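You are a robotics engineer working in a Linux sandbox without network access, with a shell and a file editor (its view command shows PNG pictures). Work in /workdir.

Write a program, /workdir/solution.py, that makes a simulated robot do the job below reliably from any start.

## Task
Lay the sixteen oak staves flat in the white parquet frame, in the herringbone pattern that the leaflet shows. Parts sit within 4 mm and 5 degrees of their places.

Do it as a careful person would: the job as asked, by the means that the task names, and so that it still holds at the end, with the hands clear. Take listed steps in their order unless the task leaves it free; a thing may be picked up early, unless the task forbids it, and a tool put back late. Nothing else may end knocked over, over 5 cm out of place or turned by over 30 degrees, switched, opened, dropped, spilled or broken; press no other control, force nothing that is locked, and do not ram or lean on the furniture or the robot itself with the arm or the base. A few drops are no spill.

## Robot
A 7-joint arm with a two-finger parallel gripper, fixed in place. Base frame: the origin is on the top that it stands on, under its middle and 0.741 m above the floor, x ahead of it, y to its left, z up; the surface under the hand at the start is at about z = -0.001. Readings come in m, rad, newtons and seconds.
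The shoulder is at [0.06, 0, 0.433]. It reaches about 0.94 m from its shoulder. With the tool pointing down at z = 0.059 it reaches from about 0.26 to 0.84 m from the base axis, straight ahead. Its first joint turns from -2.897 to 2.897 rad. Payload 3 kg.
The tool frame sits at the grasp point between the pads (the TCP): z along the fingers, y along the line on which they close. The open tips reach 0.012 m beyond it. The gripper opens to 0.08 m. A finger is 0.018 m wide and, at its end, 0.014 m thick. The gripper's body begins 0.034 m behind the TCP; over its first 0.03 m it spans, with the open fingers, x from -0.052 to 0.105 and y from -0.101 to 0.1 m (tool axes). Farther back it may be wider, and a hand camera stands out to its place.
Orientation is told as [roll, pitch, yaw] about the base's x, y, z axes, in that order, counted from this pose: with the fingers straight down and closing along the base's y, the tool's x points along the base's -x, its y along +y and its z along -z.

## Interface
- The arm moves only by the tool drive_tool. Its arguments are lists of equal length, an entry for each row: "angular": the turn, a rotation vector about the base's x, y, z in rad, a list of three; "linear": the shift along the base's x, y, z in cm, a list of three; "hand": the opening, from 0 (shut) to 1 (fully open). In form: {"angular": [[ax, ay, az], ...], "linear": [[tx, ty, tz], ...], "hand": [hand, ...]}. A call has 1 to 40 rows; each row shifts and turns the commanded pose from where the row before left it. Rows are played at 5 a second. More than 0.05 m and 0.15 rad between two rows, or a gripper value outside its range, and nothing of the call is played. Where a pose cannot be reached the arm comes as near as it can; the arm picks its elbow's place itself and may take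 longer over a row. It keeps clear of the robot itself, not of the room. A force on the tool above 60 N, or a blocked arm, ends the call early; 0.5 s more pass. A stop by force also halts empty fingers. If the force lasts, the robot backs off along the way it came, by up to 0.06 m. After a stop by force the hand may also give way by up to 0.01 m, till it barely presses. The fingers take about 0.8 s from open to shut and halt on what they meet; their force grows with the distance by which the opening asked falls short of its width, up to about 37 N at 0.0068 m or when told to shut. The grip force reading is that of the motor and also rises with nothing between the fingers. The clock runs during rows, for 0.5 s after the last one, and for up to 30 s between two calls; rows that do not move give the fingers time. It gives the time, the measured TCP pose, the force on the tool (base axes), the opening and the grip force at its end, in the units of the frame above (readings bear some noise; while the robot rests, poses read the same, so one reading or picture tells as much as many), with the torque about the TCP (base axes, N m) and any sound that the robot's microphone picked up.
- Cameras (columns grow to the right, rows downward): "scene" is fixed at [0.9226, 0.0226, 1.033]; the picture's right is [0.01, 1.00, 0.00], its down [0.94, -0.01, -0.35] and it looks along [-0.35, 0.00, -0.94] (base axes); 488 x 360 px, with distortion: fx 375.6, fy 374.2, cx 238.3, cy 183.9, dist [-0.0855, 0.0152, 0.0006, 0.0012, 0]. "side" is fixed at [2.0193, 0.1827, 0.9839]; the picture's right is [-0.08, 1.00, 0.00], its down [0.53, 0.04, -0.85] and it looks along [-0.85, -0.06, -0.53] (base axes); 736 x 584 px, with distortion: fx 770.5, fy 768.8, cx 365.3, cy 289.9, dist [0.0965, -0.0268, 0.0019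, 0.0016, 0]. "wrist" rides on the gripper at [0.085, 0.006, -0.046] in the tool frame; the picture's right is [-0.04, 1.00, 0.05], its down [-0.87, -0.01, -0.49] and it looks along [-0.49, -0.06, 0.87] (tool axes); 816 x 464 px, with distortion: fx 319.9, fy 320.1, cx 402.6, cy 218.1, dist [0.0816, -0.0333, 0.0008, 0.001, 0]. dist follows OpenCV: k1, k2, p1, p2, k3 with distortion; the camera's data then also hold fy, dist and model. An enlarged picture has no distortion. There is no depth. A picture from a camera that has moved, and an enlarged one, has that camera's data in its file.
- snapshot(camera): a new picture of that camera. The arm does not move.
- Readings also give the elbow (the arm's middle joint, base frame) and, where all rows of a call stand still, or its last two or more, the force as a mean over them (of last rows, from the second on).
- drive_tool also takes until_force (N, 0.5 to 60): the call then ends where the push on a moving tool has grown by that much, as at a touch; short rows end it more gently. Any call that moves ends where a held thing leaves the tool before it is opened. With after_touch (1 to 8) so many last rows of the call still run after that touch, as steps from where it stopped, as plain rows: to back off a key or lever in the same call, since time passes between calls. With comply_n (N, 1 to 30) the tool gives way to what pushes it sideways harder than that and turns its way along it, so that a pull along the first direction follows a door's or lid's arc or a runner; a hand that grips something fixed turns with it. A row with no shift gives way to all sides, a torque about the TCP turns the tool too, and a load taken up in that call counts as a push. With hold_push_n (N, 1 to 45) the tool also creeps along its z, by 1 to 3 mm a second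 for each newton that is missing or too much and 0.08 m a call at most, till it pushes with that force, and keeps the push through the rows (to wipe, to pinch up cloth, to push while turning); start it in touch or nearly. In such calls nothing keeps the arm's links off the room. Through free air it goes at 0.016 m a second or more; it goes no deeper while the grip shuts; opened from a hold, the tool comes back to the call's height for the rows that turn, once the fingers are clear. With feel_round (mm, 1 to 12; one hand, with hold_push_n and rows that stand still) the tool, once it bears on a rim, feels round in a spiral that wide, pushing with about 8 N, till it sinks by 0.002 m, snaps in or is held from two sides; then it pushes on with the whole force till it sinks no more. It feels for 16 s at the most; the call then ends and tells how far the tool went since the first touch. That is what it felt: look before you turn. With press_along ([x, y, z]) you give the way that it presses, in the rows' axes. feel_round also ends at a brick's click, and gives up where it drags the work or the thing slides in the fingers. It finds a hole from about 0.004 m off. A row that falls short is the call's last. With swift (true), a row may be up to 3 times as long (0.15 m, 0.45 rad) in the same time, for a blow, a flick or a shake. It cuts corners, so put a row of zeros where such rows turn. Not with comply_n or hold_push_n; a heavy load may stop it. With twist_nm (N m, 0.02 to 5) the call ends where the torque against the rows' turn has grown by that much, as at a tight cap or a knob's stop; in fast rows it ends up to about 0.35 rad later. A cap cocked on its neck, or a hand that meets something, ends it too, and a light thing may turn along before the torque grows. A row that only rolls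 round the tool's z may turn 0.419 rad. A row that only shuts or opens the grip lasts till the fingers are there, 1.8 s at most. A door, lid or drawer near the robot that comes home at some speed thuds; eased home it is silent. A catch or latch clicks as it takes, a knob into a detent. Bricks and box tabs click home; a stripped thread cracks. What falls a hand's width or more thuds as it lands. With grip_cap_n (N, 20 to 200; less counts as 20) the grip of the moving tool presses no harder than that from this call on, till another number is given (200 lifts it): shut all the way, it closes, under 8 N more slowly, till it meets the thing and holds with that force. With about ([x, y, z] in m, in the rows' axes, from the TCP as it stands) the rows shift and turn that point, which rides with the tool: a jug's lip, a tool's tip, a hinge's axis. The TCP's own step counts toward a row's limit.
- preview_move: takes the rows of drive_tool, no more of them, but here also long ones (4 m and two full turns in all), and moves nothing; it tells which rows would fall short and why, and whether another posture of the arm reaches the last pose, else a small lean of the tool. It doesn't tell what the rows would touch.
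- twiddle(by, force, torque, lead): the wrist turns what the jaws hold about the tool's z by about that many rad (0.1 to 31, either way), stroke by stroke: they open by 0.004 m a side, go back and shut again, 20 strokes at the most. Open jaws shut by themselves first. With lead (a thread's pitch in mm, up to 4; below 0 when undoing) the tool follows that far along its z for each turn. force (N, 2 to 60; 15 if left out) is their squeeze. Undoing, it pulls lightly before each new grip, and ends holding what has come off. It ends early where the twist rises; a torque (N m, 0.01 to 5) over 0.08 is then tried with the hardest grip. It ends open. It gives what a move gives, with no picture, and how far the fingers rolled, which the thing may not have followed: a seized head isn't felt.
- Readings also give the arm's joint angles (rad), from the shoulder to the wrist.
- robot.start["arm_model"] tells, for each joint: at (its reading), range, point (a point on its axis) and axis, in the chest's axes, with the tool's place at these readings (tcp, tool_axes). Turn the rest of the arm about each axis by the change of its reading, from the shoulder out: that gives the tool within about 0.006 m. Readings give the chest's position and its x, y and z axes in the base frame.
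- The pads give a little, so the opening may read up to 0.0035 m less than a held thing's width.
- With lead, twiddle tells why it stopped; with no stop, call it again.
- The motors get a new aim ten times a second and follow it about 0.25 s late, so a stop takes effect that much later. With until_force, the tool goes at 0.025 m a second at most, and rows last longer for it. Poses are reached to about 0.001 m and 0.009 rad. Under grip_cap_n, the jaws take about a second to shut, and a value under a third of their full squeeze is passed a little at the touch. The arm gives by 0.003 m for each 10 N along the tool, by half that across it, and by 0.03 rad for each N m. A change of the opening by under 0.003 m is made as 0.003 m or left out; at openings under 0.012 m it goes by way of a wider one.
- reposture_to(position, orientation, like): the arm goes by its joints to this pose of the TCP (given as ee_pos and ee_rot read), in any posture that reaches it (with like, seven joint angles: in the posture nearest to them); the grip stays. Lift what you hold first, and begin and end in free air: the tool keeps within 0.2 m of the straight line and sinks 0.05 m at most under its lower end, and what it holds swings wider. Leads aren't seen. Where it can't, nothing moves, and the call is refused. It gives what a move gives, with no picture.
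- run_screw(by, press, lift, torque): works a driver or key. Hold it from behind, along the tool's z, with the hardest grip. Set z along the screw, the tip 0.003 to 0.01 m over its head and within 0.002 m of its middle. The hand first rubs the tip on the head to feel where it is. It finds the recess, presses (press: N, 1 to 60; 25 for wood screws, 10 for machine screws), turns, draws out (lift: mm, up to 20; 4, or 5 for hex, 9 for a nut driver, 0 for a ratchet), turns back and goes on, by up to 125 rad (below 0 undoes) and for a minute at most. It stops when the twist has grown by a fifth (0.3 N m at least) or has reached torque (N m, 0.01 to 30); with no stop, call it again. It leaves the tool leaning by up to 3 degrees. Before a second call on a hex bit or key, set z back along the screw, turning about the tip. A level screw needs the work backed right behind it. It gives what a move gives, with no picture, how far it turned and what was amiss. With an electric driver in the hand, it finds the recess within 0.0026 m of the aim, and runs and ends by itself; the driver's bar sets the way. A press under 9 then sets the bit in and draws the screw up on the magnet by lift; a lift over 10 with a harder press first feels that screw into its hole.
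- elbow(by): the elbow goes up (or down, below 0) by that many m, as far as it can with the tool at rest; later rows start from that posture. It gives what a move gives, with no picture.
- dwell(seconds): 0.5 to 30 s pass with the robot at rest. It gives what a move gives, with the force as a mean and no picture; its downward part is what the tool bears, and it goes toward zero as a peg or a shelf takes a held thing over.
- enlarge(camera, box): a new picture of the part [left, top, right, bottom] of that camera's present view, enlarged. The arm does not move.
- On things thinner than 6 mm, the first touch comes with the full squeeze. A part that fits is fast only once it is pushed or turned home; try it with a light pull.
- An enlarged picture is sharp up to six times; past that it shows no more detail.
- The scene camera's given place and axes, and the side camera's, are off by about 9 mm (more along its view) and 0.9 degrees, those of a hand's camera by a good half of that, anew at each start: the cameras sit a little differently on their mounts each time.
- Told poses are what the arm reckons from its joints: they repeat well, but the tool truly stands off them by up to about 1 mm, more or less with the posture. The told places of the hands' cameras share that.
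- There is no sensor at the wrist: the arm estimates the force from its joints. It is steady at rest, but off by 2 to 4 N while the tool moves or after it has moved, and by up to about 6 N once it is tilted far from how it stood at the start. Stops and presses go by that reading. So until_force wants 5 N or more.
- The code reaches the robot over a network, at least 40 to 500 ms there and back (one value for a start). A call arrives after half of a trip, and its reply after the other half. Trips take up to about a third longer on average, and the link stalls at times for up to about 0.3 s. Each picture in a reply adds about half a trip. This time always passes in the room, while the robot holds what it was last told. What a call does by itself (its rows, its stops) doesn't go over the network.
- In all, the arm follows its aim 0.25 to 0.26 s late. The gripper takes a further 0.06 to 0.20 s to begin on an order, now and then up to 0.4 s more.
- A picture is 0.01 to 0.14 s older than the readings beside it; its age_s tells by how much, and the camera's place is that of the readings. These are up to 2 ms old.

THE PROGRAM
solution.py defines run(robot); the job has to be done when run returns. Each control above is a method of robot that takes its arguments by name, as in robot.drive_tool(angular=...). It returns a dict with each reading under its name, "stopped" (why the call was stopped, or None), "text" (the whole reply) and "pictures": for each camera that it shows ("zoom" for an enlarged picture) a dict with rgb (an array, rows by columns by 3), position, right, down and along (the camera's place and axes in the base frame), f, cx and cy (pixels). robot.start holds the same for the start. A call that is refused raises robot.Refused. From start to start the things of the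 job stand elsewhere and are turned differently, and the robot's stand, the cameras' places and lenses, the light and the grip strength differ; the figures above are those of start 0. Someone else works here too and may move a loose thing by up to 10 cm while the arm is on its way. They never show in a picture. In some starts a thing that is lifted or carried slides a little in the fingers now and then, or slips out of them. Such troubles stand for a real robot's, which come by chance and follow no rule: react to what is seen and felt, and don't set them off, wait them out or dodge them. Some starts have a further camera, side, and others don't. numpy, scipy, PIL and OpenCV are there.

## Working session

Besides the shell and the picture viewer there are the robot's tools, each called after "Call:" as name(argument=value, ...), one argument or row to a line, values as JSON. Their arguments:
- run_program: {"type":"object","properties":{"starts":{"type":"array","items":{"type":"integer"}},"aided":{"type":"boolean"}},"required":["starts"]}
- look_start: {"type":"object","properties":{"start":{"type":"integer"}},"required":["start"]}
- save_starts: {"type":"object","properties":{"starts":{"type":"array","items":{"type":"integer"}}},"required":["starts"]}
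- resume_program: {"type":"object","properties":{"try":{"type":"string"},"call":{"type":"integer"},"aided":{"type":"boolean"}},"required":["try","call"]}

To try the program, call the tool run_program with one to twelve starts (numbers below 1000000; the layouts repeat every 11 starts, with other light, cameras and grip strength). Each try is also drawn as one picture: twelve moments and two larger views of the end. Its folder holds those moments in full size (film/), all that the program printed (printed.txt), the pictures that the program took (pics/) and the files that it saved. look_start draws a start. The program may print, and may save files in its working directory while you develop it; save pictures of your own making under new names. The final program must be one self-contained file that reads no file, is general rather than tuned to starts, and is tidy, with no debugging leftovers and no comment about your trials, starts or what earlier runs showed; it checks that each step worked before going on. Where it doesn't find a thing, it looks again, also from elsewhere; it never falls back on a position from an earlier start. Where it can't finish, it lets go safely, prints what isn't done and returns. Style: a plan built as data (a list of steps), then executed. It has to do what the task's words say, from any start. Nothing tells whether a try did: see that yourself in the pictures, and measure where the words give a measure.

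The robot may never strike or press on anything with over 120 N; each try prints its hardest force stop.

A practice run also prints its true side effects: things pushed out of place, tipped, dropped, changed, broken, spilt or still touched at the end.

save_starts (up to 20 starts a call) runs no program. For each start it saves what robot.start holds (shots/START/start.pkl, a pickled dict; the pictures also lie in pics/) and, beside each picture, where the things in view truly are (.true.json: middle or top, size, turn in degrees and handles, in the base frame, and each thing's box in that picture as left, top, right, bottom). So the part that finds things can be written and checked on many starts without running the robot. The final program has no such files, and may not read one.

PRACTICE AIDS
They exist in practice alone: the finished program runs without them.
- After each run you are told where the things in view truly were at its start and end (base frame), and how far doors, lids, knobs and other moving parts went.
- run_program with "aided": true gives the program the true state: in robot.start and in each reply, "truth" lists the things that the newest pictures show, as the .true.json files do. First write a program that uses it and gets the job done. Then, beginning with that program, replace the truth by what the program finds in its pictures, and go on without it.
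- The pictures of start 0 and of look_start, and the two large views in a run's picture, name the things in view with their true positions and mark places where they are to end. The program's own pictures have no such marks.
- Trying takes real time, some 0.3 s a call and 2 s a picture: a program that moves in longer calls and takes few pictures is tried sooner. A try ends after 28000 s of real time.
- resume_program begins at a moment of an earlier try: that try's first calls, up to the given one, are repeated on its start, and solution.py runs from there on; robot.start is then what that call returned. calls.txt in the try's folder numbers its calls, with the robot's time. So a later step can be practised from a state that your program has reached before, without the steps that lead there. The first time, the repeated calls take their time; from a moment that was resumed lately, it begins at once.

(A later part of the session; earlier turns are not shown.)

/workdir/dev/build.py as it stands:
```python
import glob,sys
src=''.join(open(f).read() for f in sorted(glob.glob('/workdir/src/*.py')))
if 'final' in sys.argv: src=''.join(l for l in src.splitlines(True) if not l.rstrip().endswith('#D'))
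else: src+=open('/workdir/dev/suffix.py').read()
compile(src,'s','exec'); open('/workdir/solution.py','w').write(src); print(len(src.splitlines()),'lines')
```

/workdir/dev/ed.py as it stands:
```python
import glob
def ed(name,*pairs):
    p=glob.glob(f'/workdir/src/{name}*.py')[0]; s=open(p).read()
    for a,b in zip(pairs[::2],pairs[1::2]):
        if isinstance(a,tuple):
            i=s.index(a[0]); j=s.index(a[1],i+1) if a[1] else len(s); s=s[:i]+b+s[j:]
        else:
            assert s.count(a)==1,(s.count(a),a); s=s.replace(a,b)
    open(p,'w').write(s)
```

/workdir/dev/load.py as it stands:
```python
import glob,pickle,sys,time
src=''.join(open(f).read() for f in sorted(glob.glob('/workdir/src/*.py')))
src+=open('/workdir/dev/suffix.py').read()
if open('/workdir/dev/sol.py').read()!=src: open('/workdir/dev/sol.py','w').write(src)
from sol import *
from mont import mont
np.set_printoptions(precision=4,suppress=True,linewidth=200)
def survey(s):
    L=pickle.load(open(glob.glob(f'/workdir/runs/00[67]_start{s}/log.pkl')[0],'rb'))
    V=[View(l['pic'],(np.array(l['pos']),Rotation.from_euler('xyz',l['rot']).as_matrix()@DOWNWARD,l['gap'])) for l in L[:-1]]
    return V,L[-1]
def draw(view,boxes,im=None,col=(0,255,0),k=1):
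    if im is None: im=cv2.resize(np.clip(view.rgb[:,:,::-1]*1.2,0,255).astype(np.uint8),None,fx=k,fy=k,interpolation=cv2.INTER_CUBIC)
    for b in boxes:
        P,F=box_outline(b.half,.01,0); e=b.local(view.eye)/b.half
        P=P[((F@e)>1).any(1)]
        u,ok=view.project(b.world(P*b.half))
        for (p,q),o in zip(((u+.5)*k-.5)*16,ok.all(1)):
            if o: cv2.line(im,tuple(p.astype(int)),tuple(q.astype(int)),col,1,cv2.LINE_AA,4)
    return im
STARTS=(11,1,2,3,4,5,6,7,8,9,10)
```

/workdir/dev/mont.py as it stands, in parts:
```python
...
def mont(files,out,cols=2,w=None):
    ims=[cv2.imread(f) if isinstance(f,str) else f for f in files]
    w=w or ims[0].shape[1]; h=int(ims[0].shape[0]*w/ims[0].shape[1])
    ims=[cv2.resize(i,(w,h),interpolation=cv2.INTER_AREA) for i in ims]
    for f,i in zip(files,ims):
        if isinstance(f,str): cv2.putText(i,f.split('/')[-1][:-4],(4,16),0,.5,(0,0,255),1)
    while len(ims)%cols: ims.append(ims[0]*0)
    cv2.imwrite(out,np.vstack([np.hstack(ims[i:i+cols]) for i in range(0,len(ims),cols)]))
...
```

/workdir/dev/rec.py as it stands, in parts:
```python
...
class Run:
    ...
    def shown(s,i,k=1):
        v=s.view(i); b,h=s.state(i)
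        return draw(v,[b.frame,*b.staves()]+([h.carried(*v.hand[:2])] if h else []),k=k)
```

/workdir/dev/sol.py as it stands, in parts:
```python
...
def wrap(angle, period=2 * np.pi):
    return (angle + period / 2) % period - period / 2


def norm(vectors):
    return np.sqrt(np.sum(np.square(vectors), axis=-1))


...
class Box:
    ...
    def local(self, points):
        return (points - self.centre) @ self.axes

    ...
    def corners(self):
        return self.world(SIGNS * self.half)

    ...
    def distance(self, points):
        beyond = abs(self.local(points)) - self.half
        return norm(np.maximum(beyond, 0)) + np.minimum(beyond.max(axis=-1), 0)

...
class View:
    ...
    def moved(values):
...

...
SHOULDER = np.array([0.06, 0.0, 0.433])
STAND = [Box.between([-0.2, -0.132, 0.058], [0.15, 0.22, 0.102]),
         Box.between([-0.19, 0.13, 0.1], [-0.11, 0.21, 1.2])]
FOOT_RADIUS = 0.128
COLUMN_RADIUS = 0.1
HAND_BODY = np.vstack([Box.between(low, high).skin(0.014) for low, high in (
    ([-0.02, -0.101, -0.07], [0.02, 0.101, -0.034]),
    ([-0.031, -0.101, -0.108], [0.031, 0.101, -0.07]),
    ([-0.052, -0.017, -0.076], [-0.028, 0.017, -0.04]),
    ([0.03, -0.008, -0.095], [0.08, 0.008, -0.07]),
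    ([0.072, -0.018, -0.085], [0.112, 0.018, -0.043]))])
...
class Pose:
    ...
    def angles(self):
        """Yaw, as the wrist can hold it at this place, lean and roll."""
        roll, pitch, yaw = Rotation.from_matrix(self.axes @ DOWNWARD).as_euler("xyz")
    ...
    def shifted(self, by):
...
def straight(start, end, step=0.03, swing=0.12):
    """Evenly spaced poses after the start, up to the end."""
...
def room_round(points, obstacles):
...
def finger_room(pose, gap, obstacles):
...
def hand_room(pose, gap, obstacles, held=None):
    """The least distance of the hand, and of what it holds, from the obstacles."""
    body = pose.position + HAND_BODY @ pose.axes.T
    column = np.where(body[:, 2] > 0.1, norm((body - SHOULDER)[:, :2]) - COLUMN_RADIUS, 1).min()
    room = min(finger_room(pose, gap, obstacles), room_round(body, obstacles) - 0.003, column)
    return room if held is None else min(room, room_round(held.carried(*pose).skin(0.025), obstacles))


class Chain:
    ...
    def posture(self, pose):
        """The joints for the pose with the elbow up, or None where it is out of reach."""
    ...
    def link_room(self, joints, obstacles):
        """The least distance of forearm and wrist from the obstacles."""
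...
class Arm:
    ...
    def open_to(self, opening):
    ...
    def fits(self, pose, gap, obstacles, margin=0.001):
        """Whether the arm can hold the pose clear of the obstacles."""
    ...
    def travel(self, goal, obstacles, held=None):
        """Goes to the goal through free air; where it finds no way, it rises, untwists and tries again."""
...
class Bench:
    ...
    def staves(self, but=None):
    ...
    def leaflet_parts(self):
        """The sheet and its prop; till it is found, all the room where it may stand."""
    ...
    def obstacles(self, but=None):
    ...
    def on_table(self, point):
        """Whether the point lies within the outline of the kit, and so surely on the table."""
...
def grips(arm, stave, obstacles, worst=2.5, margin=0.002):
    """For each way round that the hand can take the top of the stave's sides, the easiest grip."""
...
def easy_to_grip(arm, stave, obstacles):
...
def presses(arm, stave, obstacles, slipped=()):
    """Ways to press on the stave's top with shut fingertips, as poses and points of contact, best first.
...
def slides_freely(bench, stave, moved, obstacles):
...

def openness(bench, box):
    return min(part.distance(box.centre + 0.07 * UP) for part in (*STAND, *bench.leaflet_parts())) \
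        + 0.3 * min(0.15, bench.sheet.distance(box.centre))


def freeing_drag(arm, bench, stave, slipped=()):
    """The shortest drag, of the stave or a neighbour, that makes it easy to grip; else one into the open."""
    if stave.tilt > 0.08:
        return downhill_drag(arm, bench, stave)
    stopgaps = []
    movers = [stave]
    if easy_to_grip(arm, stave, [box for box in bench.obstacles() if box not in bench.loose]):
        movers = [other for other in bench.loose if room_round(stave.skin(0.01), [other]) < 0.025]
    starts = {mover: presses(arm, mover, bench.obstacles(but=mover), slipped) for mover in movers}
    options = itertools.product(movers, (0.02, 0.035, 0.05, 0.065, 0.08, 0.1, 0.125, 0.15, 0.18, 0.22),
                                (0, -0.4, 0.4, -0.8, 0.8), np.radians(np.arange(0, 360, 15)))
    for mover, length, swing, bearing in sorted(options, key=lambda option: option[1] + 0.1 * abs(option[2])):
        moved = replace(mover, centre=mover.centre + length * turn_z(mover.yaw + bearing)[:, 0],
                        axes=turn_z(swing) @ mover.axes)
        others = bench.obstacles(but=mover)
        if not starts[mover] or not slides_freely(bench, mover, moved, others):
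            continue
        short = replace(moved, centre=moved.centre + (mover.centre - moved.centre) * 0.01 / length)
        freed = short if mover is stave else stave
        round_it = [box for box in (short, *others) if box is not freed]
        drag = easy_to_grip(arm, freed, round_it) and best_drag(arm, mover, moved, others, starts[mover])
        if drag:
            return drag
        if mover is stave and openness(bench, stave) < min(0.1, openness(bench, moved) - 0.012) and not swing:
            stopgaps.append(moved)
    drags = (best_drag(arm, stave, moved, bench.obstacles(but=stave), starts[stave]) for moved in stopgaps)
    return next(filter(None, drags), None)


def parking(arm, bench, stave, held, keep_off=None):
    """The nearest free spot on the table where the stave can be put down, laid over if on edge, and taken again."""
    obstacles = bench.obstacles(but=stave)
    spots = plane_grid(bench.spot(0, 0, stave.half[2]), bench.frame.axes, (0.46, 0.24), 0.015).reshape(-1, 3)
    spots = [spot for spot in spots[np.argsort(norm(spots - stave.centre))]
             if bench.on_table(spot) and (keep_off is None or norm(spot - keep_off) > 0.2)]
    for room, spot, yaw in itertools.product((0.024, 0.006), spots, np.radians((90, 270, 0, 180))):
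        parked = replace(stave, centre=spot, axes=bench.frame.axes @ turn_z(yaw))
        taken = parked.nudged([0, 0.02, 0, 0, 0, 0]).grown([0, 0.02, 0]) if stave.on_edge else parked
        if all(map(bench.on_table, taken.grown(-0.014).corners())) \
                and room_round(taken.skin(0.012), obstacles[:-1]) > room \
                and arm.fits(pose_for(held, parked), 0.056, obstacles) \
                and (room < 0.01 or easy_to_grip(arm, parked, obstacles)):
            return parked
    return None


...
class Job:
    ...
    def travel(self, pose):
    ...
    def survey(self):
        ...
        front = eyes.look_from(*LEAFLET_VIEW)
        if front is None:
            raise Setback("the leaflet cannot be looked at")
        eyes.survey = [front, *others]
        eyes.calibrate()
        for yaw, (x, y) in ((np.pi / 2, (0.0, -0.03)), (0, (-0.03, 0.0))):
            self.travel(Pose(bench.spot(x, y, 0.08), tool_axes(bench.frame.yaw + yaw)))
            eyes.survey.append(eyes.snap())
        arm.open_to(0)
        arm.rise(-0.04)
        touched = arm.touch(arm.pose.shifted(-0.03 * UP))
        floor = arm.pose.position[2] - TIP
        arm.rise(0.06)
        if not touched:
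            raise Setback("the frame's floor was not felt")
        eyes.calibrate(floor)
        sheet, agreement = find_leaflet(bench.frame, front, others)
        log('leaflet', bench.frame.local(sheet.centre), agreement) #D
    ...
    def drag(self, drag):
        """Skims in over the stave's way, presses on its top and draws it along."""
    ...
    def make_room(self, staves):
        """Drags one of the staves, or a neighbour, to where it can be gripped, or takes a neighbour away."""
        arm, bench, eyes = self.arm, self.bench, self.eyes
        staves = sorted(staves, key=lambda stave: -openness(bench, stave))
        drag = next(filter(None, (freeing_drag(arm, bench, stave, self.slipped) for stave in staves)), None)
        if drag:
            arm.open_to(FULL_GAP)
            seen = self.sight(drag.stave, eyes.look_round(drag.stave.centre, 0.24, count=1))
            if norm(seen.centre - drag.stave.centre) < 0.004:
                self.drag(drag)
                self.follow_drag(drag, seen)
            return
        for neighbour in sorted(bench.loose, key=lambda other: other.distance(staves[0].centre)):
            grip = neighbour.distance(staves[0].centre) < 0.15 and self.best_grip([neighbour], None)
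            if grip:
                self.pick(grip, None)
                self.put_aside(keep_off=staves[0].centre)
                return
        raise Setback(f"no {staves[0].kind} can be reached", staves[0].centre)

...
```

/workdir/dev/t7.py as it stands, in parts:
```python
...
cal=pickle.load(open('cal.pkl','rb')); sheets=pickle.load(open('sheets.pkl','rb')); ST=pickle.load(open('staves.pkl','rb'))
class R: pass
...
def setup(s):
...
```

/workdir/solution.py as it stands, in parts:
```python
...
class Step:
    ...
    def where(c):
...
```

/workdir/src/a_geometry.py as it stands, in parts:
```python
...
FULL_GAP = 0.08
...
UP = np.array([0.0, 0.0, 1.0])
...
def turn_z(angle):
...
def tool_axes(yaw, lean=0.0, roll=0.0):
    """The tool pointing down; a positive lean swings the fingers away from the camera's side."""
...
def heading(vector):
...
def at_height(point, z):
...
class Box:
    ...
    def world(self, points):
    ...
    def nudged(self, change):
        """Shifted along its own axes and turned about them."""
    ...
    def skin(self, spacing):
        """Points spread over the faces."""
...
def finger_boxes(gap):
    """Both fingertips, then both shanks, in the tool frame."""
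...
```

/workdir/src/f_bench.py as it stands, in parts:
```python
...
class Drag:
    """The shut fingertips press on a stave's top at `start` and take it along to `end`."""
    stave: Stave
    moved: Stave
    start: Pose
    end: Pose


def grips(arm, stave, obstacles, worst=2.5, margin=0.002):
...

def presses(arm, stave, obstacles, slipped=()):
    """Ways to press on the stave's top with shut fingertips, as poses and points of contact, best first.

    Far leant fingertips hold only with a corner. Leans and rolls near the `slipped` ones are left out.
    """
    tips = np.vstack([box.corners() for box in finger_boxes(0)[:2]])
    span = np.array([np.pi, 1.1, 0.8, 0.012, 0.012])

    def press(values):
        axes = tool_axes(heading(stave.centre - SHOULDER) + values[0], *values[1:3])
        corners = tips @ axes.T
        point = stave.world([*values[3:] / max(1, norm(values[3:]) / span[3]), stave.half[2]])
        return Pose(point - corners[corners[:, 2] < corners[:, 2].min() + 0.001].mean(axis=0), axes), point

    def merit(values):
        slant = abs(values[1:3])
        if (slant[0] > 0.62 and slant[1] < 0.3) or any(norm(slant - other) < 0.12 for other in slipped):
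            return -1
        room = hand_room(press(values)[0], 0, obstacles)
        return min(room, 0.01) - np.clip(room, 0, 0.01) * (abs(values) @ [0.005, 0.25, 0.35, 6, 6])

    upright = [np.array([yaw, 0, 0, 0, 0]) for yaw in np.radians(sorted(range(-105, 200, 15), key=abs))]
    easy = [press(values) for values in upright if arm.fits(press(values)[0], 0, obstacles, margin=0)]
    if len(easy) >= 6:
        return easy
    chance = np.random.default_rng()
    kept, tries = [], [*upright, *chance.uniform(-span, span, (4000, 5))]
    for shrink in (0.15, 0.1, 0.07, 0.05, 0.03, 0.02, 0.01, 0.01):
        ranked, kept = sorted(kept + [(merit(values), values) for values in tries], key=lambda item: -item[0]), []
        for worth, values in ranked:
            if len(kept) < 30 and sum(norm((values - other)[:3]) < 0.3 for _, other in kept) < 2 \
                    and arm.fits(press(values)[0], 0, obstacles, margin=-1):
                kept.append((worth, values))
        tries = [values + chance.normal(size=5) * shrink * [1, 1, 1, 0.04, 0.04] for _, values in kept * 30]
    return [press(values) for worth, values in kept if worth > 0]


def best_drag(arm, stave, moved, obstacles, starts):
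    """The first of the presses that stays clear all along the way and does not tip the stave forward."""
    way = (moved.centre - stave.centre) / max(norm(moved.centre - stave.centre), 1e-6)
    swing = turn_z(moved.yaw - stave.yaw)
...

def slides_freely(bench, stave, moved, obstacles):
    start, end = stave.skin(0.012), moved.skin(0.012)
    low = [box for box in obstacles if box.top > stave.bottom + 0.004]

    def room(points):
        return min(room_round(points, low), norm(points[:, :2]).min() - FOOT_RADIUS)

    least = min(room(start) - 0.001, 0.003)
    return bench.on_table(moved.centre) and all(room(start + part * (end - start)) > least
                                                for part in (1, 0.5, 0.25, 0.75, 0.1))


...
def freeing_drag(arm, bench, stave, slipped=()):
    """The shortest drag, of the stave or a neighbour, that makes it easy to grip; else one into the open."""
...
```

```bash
            return steps[index:]
    return []


def run(robot):
    job = Job(robot)
    undone = execute(job, PREPARATION) or execute(job, build_plan(job.bench.places))
    if undone:
        job.give_up()
        print(f"Not done: {'; '.join(step.name for step in undone)}.")
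    print(f"{len(set(job.bench.laid) - job.unchecked)} of {STAVES} staves are laid and checked.")
E
python3 - <<'E'
from ed import ed
ed('g_','''

class Eyes:''','''# Where to look for missing staves: beside the frame, then in it.
SEARCH_SPOTS = [(-0.25, -0.08), (0.25, -0.08), (-0.25, 0.1), (0.25, 0.1), (-0.42, 0.0), (0.42, 0.0), (0.0, -0.22),
                (0.07, -0.07), (-0.07, -0.07), (0.07, 0.07), (-0.07, 0.07), (-0.25, 0.26), (0.3, 0.26)]


class Eyes:''')
ed('e_','''            self.reading = self.robot.drive_tool(
                angular=[turn_between(a.axes, b.axes).tolist() for a, b in zip(way, way[1:])],
                linear=[(100 * (b.position - a.position)).tolist() for a, b in zip(way, way[1:])],
                hand=[float(self.opening / FULL_GAP)] * (len(way) - 1), **options)
''','''            try:
                self.reading = self.robot.drive_tool(
                    angular=[turn_between(a.axes, b.axes).tolist() for a, b in zip(way, way[1:])],
                    linear=[(100 * (b.position - a.position)).tolist() for a, b in zip(way, way[1:])],
                    hand=[float(self.opening / FULL_GAP)] * (len(way) - 1), **options)
            except self.robot.Refused as refusal:
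                raise Setback(f"a move was refused ({refusal})") from refusal
''')
s=open('suffix.py').read()
s=s.replace("_run = run","""FUMBLE = 0
def fumble(job):
    c = np.random.default_rng()
    if c.random() < FUMBLE:
        a = job.arm; k = c.choice([.15, .5, 1, 1])
        p = Pose(a.pose.position + k * np.append(job.bench.frame.axes[:2, :2] @ c.uniform([-.06, -.08], [.06, .03]), c.uniform(0, .02)), tool_axes(a.pose.angles[0] + k * c.uniform(-.8, .8)))
        if a.fits(p, .06, job.bench.obstacles(), .01):
            job.travel(p); o = a.opening; a.open_to(.06); a.rise(.012); a.open_to(o); log('FUMBLE', job.held.kind, p.position)
_run = run""")
s=s.replace("state=_plain((eyes.bench, JOBS[0].held))))","state=_plain((eyes.bench, JOBS[0].held))))")
open('suffix.py','w').write(s)
E
cat > t7.py <<'E'
from load import *
cal=pickle.load(open('cal.pkl','rb')); sheets=pickle.load(open('sheets.pkl','rb')); ST=pickle.load(open('staves.pkl','rb'))
class R: pass
V,T=survey(2); [v.remount(cal[2][0]) for v in V]; places=laying_order(read_pattern(sheets[2],V[7]))
def setup(s):
    r=R(); r.start=pickle.load(open(f'/workdir/shots/{s}/start.pkl','rb')); arm=Arm(r)
    b=Bench(cal[s][1],sheets[s],places=places,loose=list(ST[s])); b.stake_out(); return arm,b
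if __name__=='__main__':
  for s in map(int,sys.argv[1:]):
    arm,b=setup(s)
    line=f'{s}: '
    hard=[x.centre for x in b.loose if not any(grips(arm,x,b.obstacles(x)))]
    for p in places:
        t=time.time()
        C=sorted([x for x in b.loose if (x.cells,x.pale)==(p.cells,p.pale)],key=lambda x:-openness(b,x))
        G=[(g,placing(arm,b,p,x.relative(*g.pose))) for x in C for g in grips(arm,x,b.obstacles(x))]
        if G: g,pl=min(G,key=lambda g:g[0].cost+g[1][1]*50+4*min([.2]+[norm(h-g[0].stave.centre) for h in hard])); st=g.stave
        else:
          for st in C:
                d=freeing_drag(arm,b,st)
                if d: break
          f=lambda a,n=2:','.join(f'{x:.{n}f}' for x in a)
          if not d or norm(d.start.angles[1:])>.55: line+=f'[{st.cells} {f(st.centre[:2])} '+(f'>{f((d.moved.centre-d.stave.centre)[:2])} a {f(d.start.angles)}' if d else 'NONE')+f' {time.time()-t:.0f}s] '
          else: line+='d '
        b.loose.remove(st); b.laid[p]=b.ideal(p)
    print(line,flush=True)
E
export OMP_NUM_THREADS=1 OPENBLAS_NUM_THREADS=1; python3 t7.py 1 2 3 4 5 > /tmp/a.txt 2>&1 & python3 t7.py 6 7 8 9 10 11 > /tmp/b.txt 2>&1; wait; cat /tmp/a.txt /tmp/b.txt
```

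```text
1
1: [1 0.17,-0.05 >0.01,0.02 a 0.62,-0.96,0.31 10s] d [1 0.17,0.14 >0.16,-0.15 a -0.15,-0.92,0.50 12s] d 
2: d d d d d 
3: d d [1 0.17,-0.05 >0.11,-0.10 a 0.64,-0.86,0.45 7s] d d 
4: d d d d d d 
5: [1 0.19,-0.00 NONE 15s] [1 0.06,-0.15 >0.01,-0.12 a -1.13,-0.89,0.30 7s] d 
6: [1 0.21,0.02 >0.10,-0.07 a 0.32,-0.80,0.30 13s] d [1 0.17,-0.08 >0.08,-0.10 a 0.44,-0.80,0.31 7s] d 
7: d d d d d 
8: [1 0.11,-0.15 >-0.02,-0.10 a -1.55,-0.88,0.30 23s] d d d 
9: d d d d d d 
10: d d d d d d d 
11: d d [1 0.17,-0.08 >0.12,-0.03 a -0.13,-0.94,0.30 9s] d d d 
```

```bash
cd /workdir/dev && export OMP_NUM_THREADS=1 && cat > t12.py <<'E'
from t7 import *
import sol
arm,b=setup(5)
st=min(b.loose,key=lambda x:norm(x.centre-[.19,0,0])); print(st.centre,st.yaw,'frame',b.frame.centre,b.frame.yaw,'sheet',b.sheet.corners()[::2].round(3).tolist())
b.loose=[x for x in b.loose if x is st or norm(x.centre-st.centre)>.2]
for lim in (1.8,2.8):
    sol.MOST_FOREARM_TWIST=lim
    for k in range(2):
        P=presses(arm,st,b.obstacles(st)); print(lim,len(P))
        for p,pt in P[:12:2]: print('  ',p.angles.round(2),((pt-st.centre)[:2]*1000).round(),round(hand_room(p,0,b.obstacles(st))*1000,1),arm.chain.posture(p).round(1))
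r=Run('011_start5')
mont([r.shown(i) for i in (1,6)]+[cv2.imread(f'/workdir/shots/{s}/pics/000_scene.png') for s in (5,16)],'/workdir/view/m.png',2,700)
E
python3 t12.py
```

```text
[ 0.1857 -0.0045  0.003 ] 0.5223321165116581 frame [ 0.414  -0.2033  0.004 ] 0.0327667876501536 sheet [[0.239, -0.042, -0.003], [0.231, 0.101, 0.236], [0.633, -0.02, -0.003], [0.625, 0.124, 0.236]]
1.8 2
   [-2.95 -0.06 -0.66] [12. -1.] 0.5 [-1.2  0.9  0.6  2.9  0.9 -0.   1.3]
1.8 2
   [-2.93 -0.06 -0.67] [12. -2.] 0.8 [-0.8  0.7  0.4  2.8  1.4  0.3  1. ]
2.8 1
   [-2.91 -0.06 -0.68] [11. -6.] 0.0 [-0.7  0.7  0.3  2.8  1.4  0.4  1. ]
2.8 2
   [-2.91 -0.06 -0.67] [12. -3.] 0.8 [-0.8  0.7  0.3  2.8  1.4  0.3  1. ]Traceback (most recent call last):
  File "/workdir/dev/t12.py", line 11, in <module>
    r=Run('011_start5')
      ^^^
NameError: name 'Run' is not defined. Did you mean: 'run'?
```

View /workdir/view/m.png

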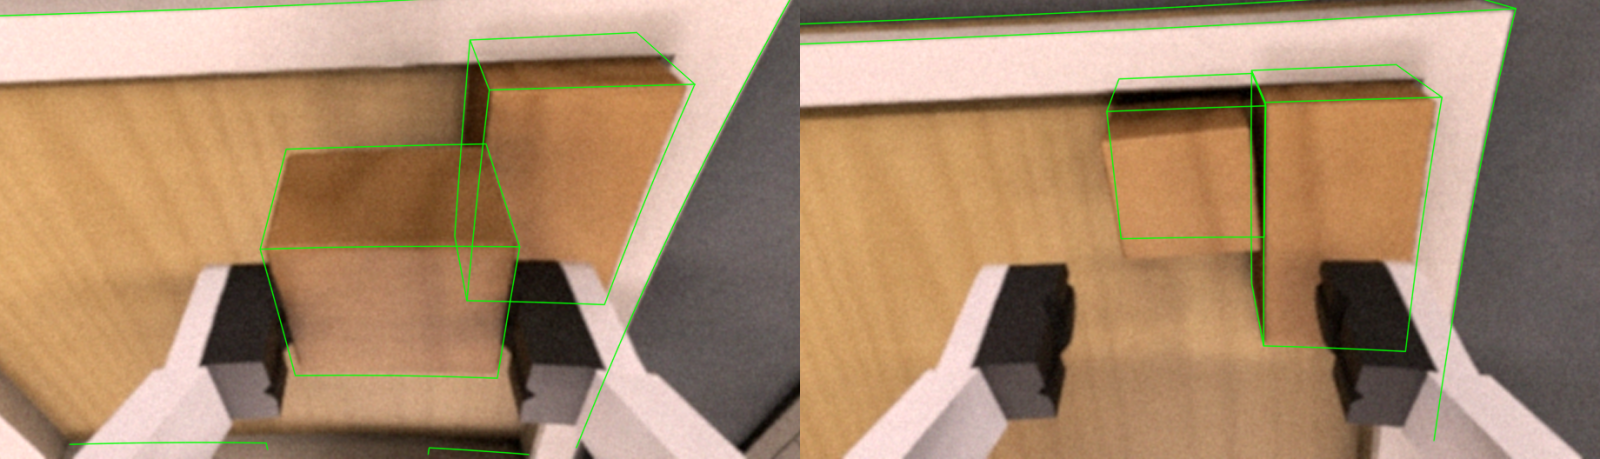

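```bash
cd /workdir/dev && export OMP_NUM_THREADS=1 && cat > t12.py <<'E'
from t7 import *
from rec import Run
import sol
arm,b=setup(5)
st=min(b.loose,key=lambda x:norm(x.centre-[.19,0,0]))
b.loose=[x for x in b.loose if x is st or norm(x.centre-st.centre)>.2]
p,pt=presses(arm,st,b.obstacles(st))[0]
names=['sheet','prop','plate','post']
for dx,dy,dz in ((0,0,0),(0,0,.008),(0,-.02,0),(0,-.02,.008),(.01,-.04,.008),(.02,-.06,.008)):
    q=p.shifted(np.array([dx,dy,dz])); j=arm.chain.posture(q); body=q.position+HAND_BODY@q.axes.T
    print((dx,dy,dz),[(n,round(o.distance(body).min()*1000),HAND_BODY[o.distance(body).argmin()].round(3).tolist()) for n,o in zip(names,[*b.leaflet_parts(),STAND[0]])],'col',round(np.where(body[:, 2] > 0.1, norm((body - SHOULDER)[:, :2]) - COLUMN_RADIUS, 1).min()*1000),'low',body[:,2].min().round(3),j is not None and round(arm.chain.link_room(j,b.obstacles(st))*1000))
r=Run('011_start5')
mont([r.shown(i) for i in (1,6)]+[cv2.imread(f'/workdir/shots/{s}/pics/000_scene.png') for s in (5,16)],'/workdir/view/m.png',2,700)
for s in sheets: f=cal[s][1]; print(s,f.local(sheets[s].centre).round(3),(2*sheets[s].half[0]).round(3),round(wrap(sheets[s].yaw-f.yaw),2),end=' | ')
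E
python3 t12.py; grep -h "^leaflet" ../runs/011_*/out.txt
```

```text
(0, 0, 0) [('sheet', 4, [0.112, -0.018, -0.043]), ('prop', 4, [0.112, -0.018, -0.043]), ('plate', 3, [-0.052, -0.017, -0.04])] col 4 low -0.002 54
(0, 0, 0.008) [('sheet', 8, [0.112, -0.018, -0.043]), ('prop', 8, [0.112, -0.018, -0.043]), ('plate', 3, [-0.052, -0.017, -0.04])] col 4 low 0.006 58
(0, -0.02, 0) [('sheet', 21, [0.112, -0.018, -0.043]), ('prop', 21, [0.112, -0.018, -0.043]), ('plate', 3, [-0.052, -0.017, -0.04])] col 2 low -0.002 71
(0, -0.02, 0.008) [('sheet', 22, [0.02, -0.061, -0.034]), ('prop', 22, [0.02, -0.061, -0.034]), ('plate', 3, [-0.052, -0.017, -0.04])] col 2 low 0.006 75
(0.01, -0.04, 0.008) [('sheet', 21, [0.02, -0.101, -0.034]), ('prop', 22, [0.02, -0.088, -0.034]), ('plate', 13, [-0.052, -0.017, -0.04])] col 11 low 0.006 90
(0.02, -0.06, 0.008) [('sheet', 30, [0.02, -0.101, -0.034]), ('prop', 30, [0.02, -0.101, -0.034]), ('plate', 23, [-0.052, -0.017, -0.04])] col 24 low 0.006 107
11 [0.008 0.251 0.133] 0.454 -0.18 | 1 [0.071 0.251 0.12 ] 0.414 0.02 | 2 [0.072 0.317 0.118] 0.407 -0.03 | 3 [0.04  0.308 0.113] 0.394 -0.01 | 4 [0.006 0.264 0.129] 0.443 0.01 | 5 [0.026 0.243 0.112] 0.394 0.02 | 6 [0.035 0.234 0.118] 0.408 -0.0 | 7 [0.074 0.258 0.117] 0.402 -0.11 | 8 [-0.05   0.236  0.12 ] 0.415 -0.01 | 9 [0.094 0.247 0.12 ] 0.414 -0.11 | 10 [-0.037  0.223  0.117] 0.403 -0.0 | leaflet [0.009 0.251 0.133] 0.948
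leaflet [0.072 0.254 0.119] 0.868
leaflet [0.071 0.317 0.118] 0.934
leaflet [0.040 0.309 0.114] 0.895
leaflet [0.006 0.264 0.129] 0.96
leaflet [0.026 0.243 0.112] 0.856
```

View /workdir/view/m.png

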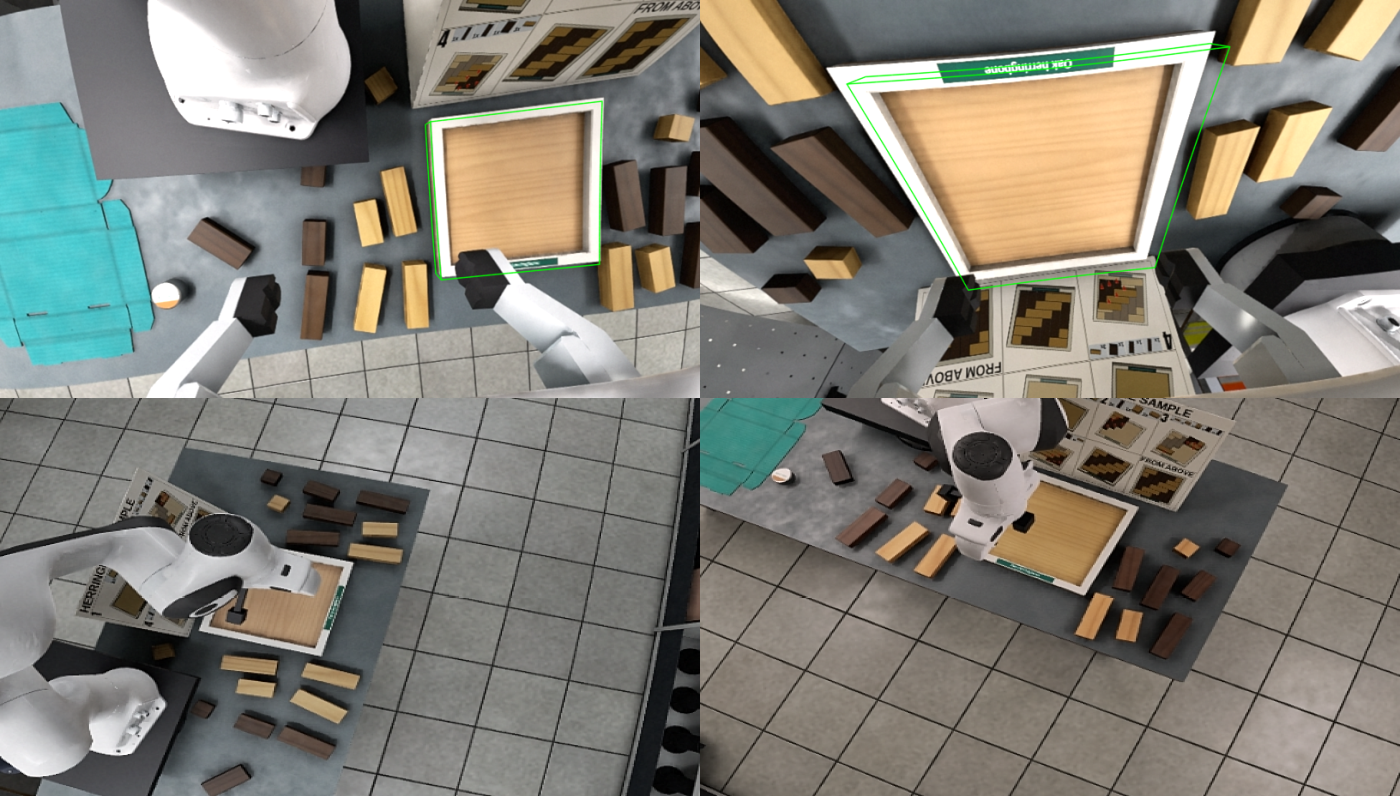

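```bash
cd /workdir/dev && export OMP_NUM_THREADS=1 && grep -c "def downhill_drag" ../src/f_bench.py && python3 - <<'E'
from ed import ed
ed('e_','''    column = np.where(body[:, 2] > 0.1, norm((body - SHOULDER)[:, :2]) - COLUMN_RADIUS, 1).min()
    room = min(finger_room(pose, gap, obstacles), room_round(body, obstacles) - 0.003, column)''',
'''    column = np.where(body[:, 2] > 0.1, norm((body - SHOULDER)[:, :2]) - COLUMN_RADIUS, norm(body[:, :2]) - FOOT_RADIUS)
    room = min(finger_room(pose, gap, obstacles), room_round(body, obstacles) - 0.003, column.min())''')
ed('f_',
'''    """The shut fingertips press on a stave's top at `start` and take it along to `end`."""''','''    """A fingertip, or both if shut, presses on a stave's top at `start` and takes it along to `end`."""''',
'''    end: Pose
''','''    end: Pose
    opening: float
''',
('def presses','def slides_freely'),'''def presses(arm, stave, obstacles, slipped=()):
    """Ways to press on the stave's top, as poses, openings and points of contact, best first.

    Far leant fingertips hold only with a corner. Leans and rolls near the `slipped` ones are left out.
    """
    span = np.array([np.pi, 1.1, 0.8, 0.012, 0.012, 1.2])

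    def press(values):
        """From yaw, lean, roll, the point on the top, and the finger: 0 for both, else one of the open hand."""
        axes, finger = tool_axes(heading(stave.centre - SHOULDER) + values[0], *values[1:3]), round(values[5])
        tips = finger_boxes(FULL_GAP)[(finger + 1) // 2:][:1] if finger else finger_boxes(0)[:2]
        corners = np.vstack([tip.corners() for tip in tips]) @ axes.T
        point = stave.world([*values[3:5] / max(1, norm(values[3:5]) / span[3]), stave.half[2]])
        lowest = corners[corners[:, 2] < corners[:, 2].min() + 0.001].mean(axis=0)
        return Pose(point - lowest, axes), abs(finger) * FULL_GAP, point

    def merit(values):
        slant = abs(values[1:3])
        if (slant[0] > 0.62 and slant[1] < 0.3) or any(norm(slant - other) < 0.12 for other in slipped):
            return -1
        pose, opening, _ = press(values)
        room = hand_room(pose, opening, obstacles)
        return min(room, 0.01) - np.clip(room, 0, 0.01) * (abs(values[:5]) @ [0.005, 0.25, 0.35, 6, 6] + 2 * opening)

    upright = [np.array([yaw, 0, 0, 0, 0, 0]) for yaw in np.radians(sorted(range(-105, 200, 15), key=abs))]
    easy = [press(values) for values in upright if arm.fits(*press(values)[:2], obstacles, margin=0)]
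    if len(easy) >= 6:
        return easy
    chance = np.random.default_rng()
    kept, tries = [], [*upright, *chance.uniform(-span, span, (8000, 6))]
    for shrink in (0.15, 0.1, 0.07, 0.05, 0.03, 0.02, 0.01, 0.01):
        ranked, kept = sorted(kept + [(merit(values), values) for values in tries], key=lambda item: -item[0]), []
        for worth, values in ranked:
            if len(kept) < 40 and sum(norm((values - other)[[0, 1, 2, 5]]) < 0.3 for _, other in kept) < 2 \\
                    and arm.fits(*press(values)[:2], obstacles, margin=-1):
                kept.append((worth, values))
        tries = [values + chance.normal(size=6) * shrink * [1, 1, 1, 0.04, 0.04, 0] for _, values in kept * 25]
    return [press(values) for worth, values in kept if worth > 0]


def best_drag(arm, stave, moved, obstacles, starts):
    """The first of the presses that stays clear all along the way and does not tip the stave forward."""
    way = (moved.centre - stave.centre) / max(norm(moved.centre - stave.centre), 1e-6)
    swing = turn_z(moved.yaw - stave.yaw)
    for start, opening, point in starts:
        end = Pose(moved.centre + swing @ (start.position - stave.centre), swing @ start.axes)
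        if stave.distance(point + 0.0135 * way) < 0.001 and abs(end.angles[0] - start.angles[0]) < 2 and all(
                arm.fits(pose.shifted(height * UP), opening, obstacles, margin=-0.002)
                for height in (0, SKIM) for pose in straight(start, end, 0.02, 0.3)[::-1] + [start]):
            return Drag(stave, moved, start, end, opening)
    return None


''')
ed('h_','''        arm.open_to(0)
        self.travel(drag.end''','''        arm.open_to(drag.opening)
        self.travel(drag.end''')
E
cat > t12.py <<'E'
from t7 import *
arm,b=setup(5)
st=min(b.loose,key=lambda x:norm(x.centre-[.19,0,0]))
for far in (0,.25):
    b.loose=[x for x in b.loose if x is st or norm(x.centre-st.centre)>far]
    P=presses(arm,st,b.obstacles(st)); print(len(P))
    for p,o,pt in P[:12:2]: print('  ',p.angles.round(2),o,((pt-st.centre)[:2]*1000).round(),round(hand_room(p,o,b.obstacles(st))*1000,1),arm.chain.posture(p).round(1))
    t=time.time(); d=freeing_drag(arm,b,st); print(d and (d.start.angles,d.opening,d.moved.centre-st.centre),time.time()-t)
E
python3 t12.py
```

```text
1
2
   [-2.94 -0.06 -0.68] 0.0 [12.  1.] 0.5 [-0.8  0.7  0.4  2.8  1.4  0.3  0.9]
None 16.77148962020874
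2
   [-2.94 -0.06 -0.66] 0.0 [12. -2.] 0.7 [-1.1  0.8  0.6  2.9  1.2  0.1  1.1]
None 12.922925233840942
```

```bash
cd /workdir/dev && export OMP_NUM_THREADS=1 && cat > t12.py <<'E'
from t7 import *
arm,b=setup(5)
st=min(b.loose,key=lambda x:norm(x.centre-[.19,0,0]))
b.loose=[x for x in b.loose if x is st or norm(x.centre-st.centre)>.25]; O=b.obstacles(st)
P=presses(arm,st,O); p,o,pt=P[0]
print(openness(b,st), arm.chain.low.round(2), arm.chain.high.round(2))
for d in ((0,-.02),(.005,-.035),(.01,-.05),(.02,-.06),(.03,-.08)):
    m=replace(st,centre=st.centre+[*d,0]); q=p.shifted(np.array([*d,0]))
    print(d,slides_freely(b,st,m,O),b.on_table(m.centre),round(openness(b,m),3),bool(best_drag(arm,st,m,O,P)),[(round(hand_room(x,0,O)*1000),arm.chain.posture(x) is not None) for h in (0,SKIM) for x in [p.shifted(h*UP)]+straight(p.shifted(h*UP),q.shifted(h*UP),.02)])
# open finger, hand only
rng=np.random.default_rng(0); R=[]
for _ in range(60000):
    v=rng.uniform(-1,1,3)*[np.pi,1.2,.9]; f=rng.integers(2); axes=tool_axes(*v); c=finger_boxes(.08)[f].corners()@axes.T
    q=Pose(at_height(st.centre+[.009,-.008,0],st.top)-c[c[:,2].argmin()],axes); r=hand_room(q,.08,O)
    if r>-.002: j=arm.chain.posture(q); R.append((r,v.round(2),f,norm((q.position-.21*axes[:,2]-SHOULDER)[:2]).round(3),j is not None and round(arm.chain.link_room(j,O),3)))
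for x in sorted(R,key=lambda x:-x[3])[:12]: print(round(x[0]*1000),*x[1:])
E
python3 t12.py
```

```text
0.05379719899893718 [-2.82 -1.69 -2.82  0.82 -2.82 -0.54 -3.61] [2.82 1.69 2.82 3.   2.82 3.08 2.04]
(0, -0.02) True True 0.052 True [(1, True), (1, True), (1, True), (1, True), (1, True), (1, True)]
(0.005, -0.035) True True 0.055 True [(1, True), (2, True), (2, True), (1, True), (3, True), (6, True)]
(0.01, -0.05) True True 0.059 True [(1, True), (2, True), (2, True), (2, True), (1, True), (4, True), (7, True), (10, True)]
(0.02, -0.06) True True 0.068 True [(1, True), (2, True), (2, True), (2, True), (0, True), (1, True), (6, True), (9, True), (4, True), (0, True)]
(0.03, -0.08) True True 0.08 False [(1, True), (2, True), (2, True), (1, True), (-4, True), (-9, True), (1, True), (7, True), (7, True), (1, True), (-3, True), (-9, True)]
-2 [-3.08  0.28 -0.89] 1 0.237 False
0 [-2.87  0.17 -0.16] 0 0.196 False
-2 [-2.77 -0.   -0.18] 0 0.189 False
-1 [-3.07 -0.03 -0.21] 0 0.173 False
3 [-2.96 -0.04 -0.17] 0 0.173 False
-1 [-3.1  -0.01 -0.14] 0 0.165 False
4 [-2.95 -0.01  0.09] 0 0.153 False
1 [-2.85 -0.02  0.18] 0 0.145 False
-2 [-3.07 -0.04  0.1 ] 0 0.145 False
-1 [-2.82 -0.    0.22] 0 0.145 False
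-2 [-2.85 -0.04  0.15] 0 0.143 False
```

```bash
cd /workdir/dev && export OMP_NUM_THREADS=1 && python3 - <<'E'
from ed import ed
ed('f_',
'''    """A fingertip, or both if shut, presses on a stave's top at `start` and takes it along to `end`."""''','''    """The shut fingertips press on a stave's top at `start` and take it along to `end`."""''',
'''    end: Pose
    opening: float
''','''    end: Pose
''',
('def presses','def slides_freely'),'''def presses(arm, stave, obstacles, slipped=()):
    """Ways to press on the stave's top with shut fingertips, as poses and points of contact, best first.

    Far leant fingertips hold only with a corner. Leans and rolls near the `slipped` ones are left out.
    """
    tips = np.vstack([box.corners() for box in finger_boxes(0)[:2]])
    span = np.array([np.pi, 1.1, 0.8, 0.012, 0.012])

    def press(values):
        axes = tool_axes(heading(stave.centre - SHOULDER) + values[0], *values[1:3])
        corners = tips @ axes.T
        point = stave.world([*values[3:] / max(1, norm(values[3:]) / (stave.half[1] - 0.005)), stave.half[2]])
        return Pose(point - corners[corners[:, 2] < corners[:, 2].min() + 0.001].mean(axis=0), axes), point

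    def merit(values):
        slant = abs(values[1:3])
        if (slant[0] > 0.62 and slant[1] < 0.3) or any(norm(slant - other) < 0.12 for other in slipped):
            return -1
        room = hand_room(press(values)[0], 0, obstacles) + 0.0015
        return min(room, 0.01) - np.clip(room, 0, 0.01) * (abs(values) @ [0.005, 0.25, 0.35, 10, 10])

    upright = [np.array([yaw, 0, 0, 0, 0]) for yaw in np.radians(sorted(range(-105, 200, 15), key=abs))]
    easy = [press(values) for values in upright if arm.fits(press(values)[0], 0, obstacles, margin=0)]
    if len(easy) >= 6:
        return easy
    chance = np.random.default_rng()
    kept, tries = [], [*upright, *chance.uniform(-span, span, (5000, 5))]
    for shrink in (0.15, 0.1, 0.07, 0.05, 0.03, 0.02, 0.01, 0.01):
        ranked, kept = sorted(kept + [(merit(values), values) for values in tries], key=lambda item: -item[0]), []
        for worth, values in ranked:
            if len(kept) < 30 and sum(norm((values - other)[:3]) < 0.3 for _, other in kept) < 2 \\
                    and arm.fits(press(values)[0], 0, obstacles, margin=-1):
                kept.append((worth, values))
        tries = [values + chance.normal(size=5) * shrink * [1, 1, 1, 0.04, 0.04] for _, values in kept * 30]
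    return [press(values) for worth, values in kept if worth > 0]


def best_drag(arm, stave, moved, obstacles, starts):
    """The first of the presses that stays clear all along the way and does not tip the stave forward."""
    way = (moved.centre - stave.centre) / max(norm(moved.centre - stave.centre), 1e-6)
    swing = turn_z(moved.yaw - stave.yaw)
    for start, point in starts:
        end = Pose(moved.centre + swing @ (start.position - stave.centre), swing @ start.axes)
        if stave.distance(point + 0.0135 * way) < 0.001 and abs(end.angles[0] - start.angles[0]) < 2 and all(
                arm.fits(pose.shifted(height * UP), 0, obstacles, margin=-0.002)
                for height in (0, SKIM) for pose in straight(start, end, 0.02, 0.3)[::-1] + [start]):
            return Drag(stave, moved, start, end)
    return None


''',
('def openness','def parking'),'''def freeing_drag(arm, bench, stave, slipped=()):
    """The shortest drag, of the stave or a neighbour, that makes it easy to grip; else a part of such a drag."""
    if stave.tilt > 0.08:
        return downhill_drag(arm, bench, stave)
    movers, goals = [stave], []
    if easy_to_grip(arm, stave, [box for box in bench.obstacles() if box not in bench.loose]):
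        movers = [other for other in bench.loose if room_round(stave.skin(0.01), [other]) < 0.025]
    starts = {mover: presses(arm, mover, bench.obstacles(but=mover), slipped) for mover in movers}
    others = {mover: bench.obstacles(but=mover) for mover in movers if starts[mover]}
    options = itertools.product(others, (0.02, 0.035, 0.05, 0.065, 0.08, 0.1, 0.125, 0.15, 0.18, 0.22),
                                (0, -0.4, 0.4, -0.8, 0.8), np.radians(np.arange(0, 360, 15)))
    for mover, length, swing, bearing in sorted(options, key=lambda option: option[1] + 0.1 * abs(option[2])):
        change = np.array([length * np.cos(bearing), length * np.sin(bearing), 0, 0, 0, swing])
        if slides_freely(bench, mover, mover.nudged(change), others[mover]):
            short = mover.nudged(change * np.repeat([1 - 0.01 / length, 1], 3))
            freed = short if mover is stave else stave
            if easy_to_grip(arm, freed, [box for box in (short, *others[mover]) if box is not freed]):
                goals.append((mover, change))
                drag = best_drag(arm, mover, mover.nudged(change), others[mover], starts[mover])
                if drag:
                    return drag
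    drags = (best_drag(arm, mover, mover.nudged(change * np.repeat([part, 0], 3)), others[mover], starts[mover])
             for part, (mover, change) in itertools.product((0.6, 0.4, 0.3, 0.2), goals[:30]))
    return next(filter(None, drags), None)


''')
ed('h_','''        arm.open_to(drag.opening)
        self.travel(drag.end''','''        arm.open_to(0)
        self.travel(drag.end''',
'''        staves = sorted(staves, key=lambda stave: -openness(bench, stave))''',
'''        staves = sorted(staves, key=lambda stave: -min(box.distance(stave.centre) for box in (*STAND, bench.sheet)))''')
E
cat > t12.py <<'E'
from t7 import *
for far in (0,.2,.3):
  arm,b=setup(5)
  st=min(b.loose,key=lambda x:norm(x.centre-[.19,0,0]))
  b.loose=[x for x in b.loose if x is st or norm(x.centre-st.centre)>far]
  for k in range(4):
    if any(grips(arm,st,b.obstacles(st))): print('free'); break
    t=time.time(); d=freeing_drag(arm,b,st); print(far,d and (d.start.angles,(d.start.position-st.centre).round(3),d.moved.centre-st.centre),time.time()-t)
    if not d: break
    b.loose.remove(d.stave); b.loose.append(d.moved); st=d.moved if d.stave is st else st
E
python3 t12.py
```

```text
0 None 12.242820739746094
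0.2 None 12.079405069351196
0.3 (array([-2.9788, -0.0574, -0.6118]), array([0.022, 0.004, 0.03 ]), array([-0.0002, -0.132 , -0.    ])) 11.752822160720825
0.3 (array([ 2.0556,  0.3769, -0.0826]), array([0.01 , 0.009, 0.027]), array([ 0.0206, -0.0773, -0.    ])) 8.810439109802246
free
```

```bash
cd /workdir/dev && export OMP_NUM_THREADS=1 && python3 - <<'E'
from ed import ed
ed('f_',
('def freeing_drag','def parking'),'''def freeing_slides(arm, bench, stave, movers):
    """Slides of the movers after which the stave is easy to grip, even if they fall a little short; shortest first."""
    others = {mover: bench.obstacles(but=mover) for mover in movers}
    options = itertools.product(movers, (0.02, 0.035, 0.05, 0.065, 0.08, 0.1, 0.125, 0.15, 0.18, 0.22),
                                (0, -0.4, 0.4, -0.8, 0.8), np.radians(np.arange(0, 360, 15)))
    for mover, length, swing, bearing in sorted(options, key=lambda option: option[1] + 0.1 * abs(option[2])):
        moved, short = (mover.nudged([far * np.cos(bearing), far * np.sin(bearing), 0, 0, 0, swing])
                        for far in (length, length - 0.01))
        freed = short if mover is stave else stave
        if slides_freely(bench, mover, moved, others[mover]) \\
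                and easy_to_grip(arm, freed, [box for box in (short, *others[mover]) if box is not freed]):
            yield mover, moved


def first_slides(arm, bench, stave):
    """Slides of the stave over a part of a way that would free it if no other staves lay about."""
    goals = itertools.islice(freeing_slides(arm, replace(bench, loose=[stave]), stave, [stave]), 30)
    for part, (_, goal) in itertools.product((0.8, 0.6, 0.4, 0.3, 0.2), goals):
        moved = replace(stave, centre=stave.centre + part * (goal.centre - stave.centre))
        if slides_freely(bench, stave, moved, bench.obstacles(but=stave)):
            yield stave, moved


def freeing_drag(arm, bench, stave, slipped=()):
    """A drag, of the stave or a neighbour, that makes it easy to grip or at least brings that nearer."""
    if stave.tilt > 0.08:
        return downhill_drag(arm, bench, stave)
    movers = [stave]
    if easy_to_grip(arm, stave, replace(bench, loose=[]).obstacles()):
        movers = [other for other in bench.loose if room_round(stave.skin(0.01), [other]) < 0.025]
    starts = {mover: presses(arm, mover, bench.obstacles(but=mover), slipped) for mover in movers}
    slides = itertools.chain(freeing_slides(arm, bench, stave, list(filter(starts.get, movers))),
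                             first_slides(arm, bench, stave))
    drags = (best_drag(arm, mover, moved, bench.obstacles(but=mover), starts[mover]) for mover, moved in slides)
    return next(filter(None, drags), None)


''','norm(spot - keep_off) > 0.2)','norm(spot - keep_off) > 0.26)')
ed('h_','neighbour.distance(staves[0].centre) < 0.15','neighbour.distance(staves[0].centre) < 0.19')
E
sed -i 's/-openness(b,x)/-min(o.distance(x.centre) for o in (*STAND,b.sheet))/' t7.py; python3 t12.py; cd ..; python3 dev/build.py
```

```text
0 None 14.75795578956604
0.2 None 13.847120761871338
0.3 None 14.298728704452515
2152 lines
```

```bash
cd /workdir/dev && export OMP_NUM_THREADS=1 && cat > t13.py <<'E'
from t7 import *
arm,b=setup(5)
st=min(b.loose,key=lambda x:norm(x.centre-[.19,0,0]))
print([(x.centre[:2].round(2).tolist(),x.cells) for x in b.loose if norm(x.centre-st.centre)<.3])
b.loose=[st]
print(easy_to_grip(arm,st,replace(b,loose=[]).obstacles()))
print([((m.centre-st.centre)[:2].round(3).tolist(),round(m.yaw-st.yaw,1)) for _,m in freeing_slides(arm,b,st,[st])])
for k in range(4):
    P=presses(arm,st,b.obstacles(st)); print([(p.angles.round(2).tolist(),((pt-st.centre)[:2]*1000).round().tolist(),round(hand_room(p,0,b.obstacles(st))*1000,1)) for p,pt in P])
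    print([int(bool(best_drag(arm,st,m,b.obstacles(st),P))) for _,m in first_slides(arm,b,st)])
E
python3 t13.py
```

```text
[([0.21, -0.2], 3), ([0.05, -0.27], 2), ([0.15, -0.24], 2), ([0.06, -0.15], 1), ([0.19, -0.0], 1)]
False
[([-0.0, -0.22], 0.0), ([-0.0, -0.22], -0.4), ([0.057, -0.213], -0.4), ([-0.0, -0.22], 0.4), ([-0.0, -0.22], -0.8), ([0.057, -0.213], -0.8), ([-0.0, -0.22], 0.8), ([0.057, -0.213], 0.8)]
[([-2.96, -0.06, -0.64], [15.0, -2.0], np.float64(3.4)), ([-2.97, -0.06, -0.63], [15.0, -2.0], np.float64(3.2)), ([-3.02, -0.06, -0.66], [15.0, -4.0], np.float64(2.3)), ([-3.03, -0.06, -0.66], [15.0, -4.0], np.float64(2.1))]
[1, 1, 0, 1, 1, 0, 1, 0, 1, 1, 0, 1, 1, 0, 1, 0, 1, 1, 0, 1, 1, 0, 1, 0, 1, 1, 0, 1, 1, 0, 1, 0, 1, 1, 0, 1, 1, 0, 1, 0]
[([-2.94, -0.06, -0.61], [14.0, -6.0], np.float64(2.3)), ([-2.92, -0.06, -0.62], [14.0, -7.0], np.float64(2.3)), ([-2.93, -0.06, -0.69], [10.0, -12.0], np.float64(-1.0)), ([-2.95, -0.06, -0.69], [10.0, -12.0], np.float64(-1.3))]
[0, 0, 0, 0, 0, 0, 0, 0, 0, 0, 0, 0, 0, 0, 0, 0, 0, 0, 0, 0, 0, 0, 0, 0, 0, 0, 0, 0, 0, 0, 0, 0, 0, 0, 0, 0, 0, 0, 0, 0]
[([-2.95, 0.05, -0.67], [14.0, -7.0], np.float64(0.1)), ([-2.96, 0.05, -0.68], [14.0, -7.0], np.float64(-0.3))]
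[0, 0, 0, 0, 0, 0, 0, 0, 0, 0, 0, 0, 0, 0, 0, 0, 0, 0, 0, 0, 0, 0, 0, 0, 0, 0, 0, 0, 0, 0, 0, 0, 0, 0, 0, 0, 0, 0, 0, 0]
[([-2.98, -0.06, -0.65], [15.0, 2.0], np.float64(2.9)), ([-3.0, -0.06, -0.65], [15.0, 3.0], np.float64(2.6))]
[1, 1, 0, 1, 1, 0, 1, 0, 1, 1, 0, 1, 1, 0, 1, 0, 1, 1, 1, 1, 1, 1, 1, 1, 1, 1, 1, 1, 1, 1, 1, 1, 1, 1, 1, 1, 1, 1, 1, 1]
```

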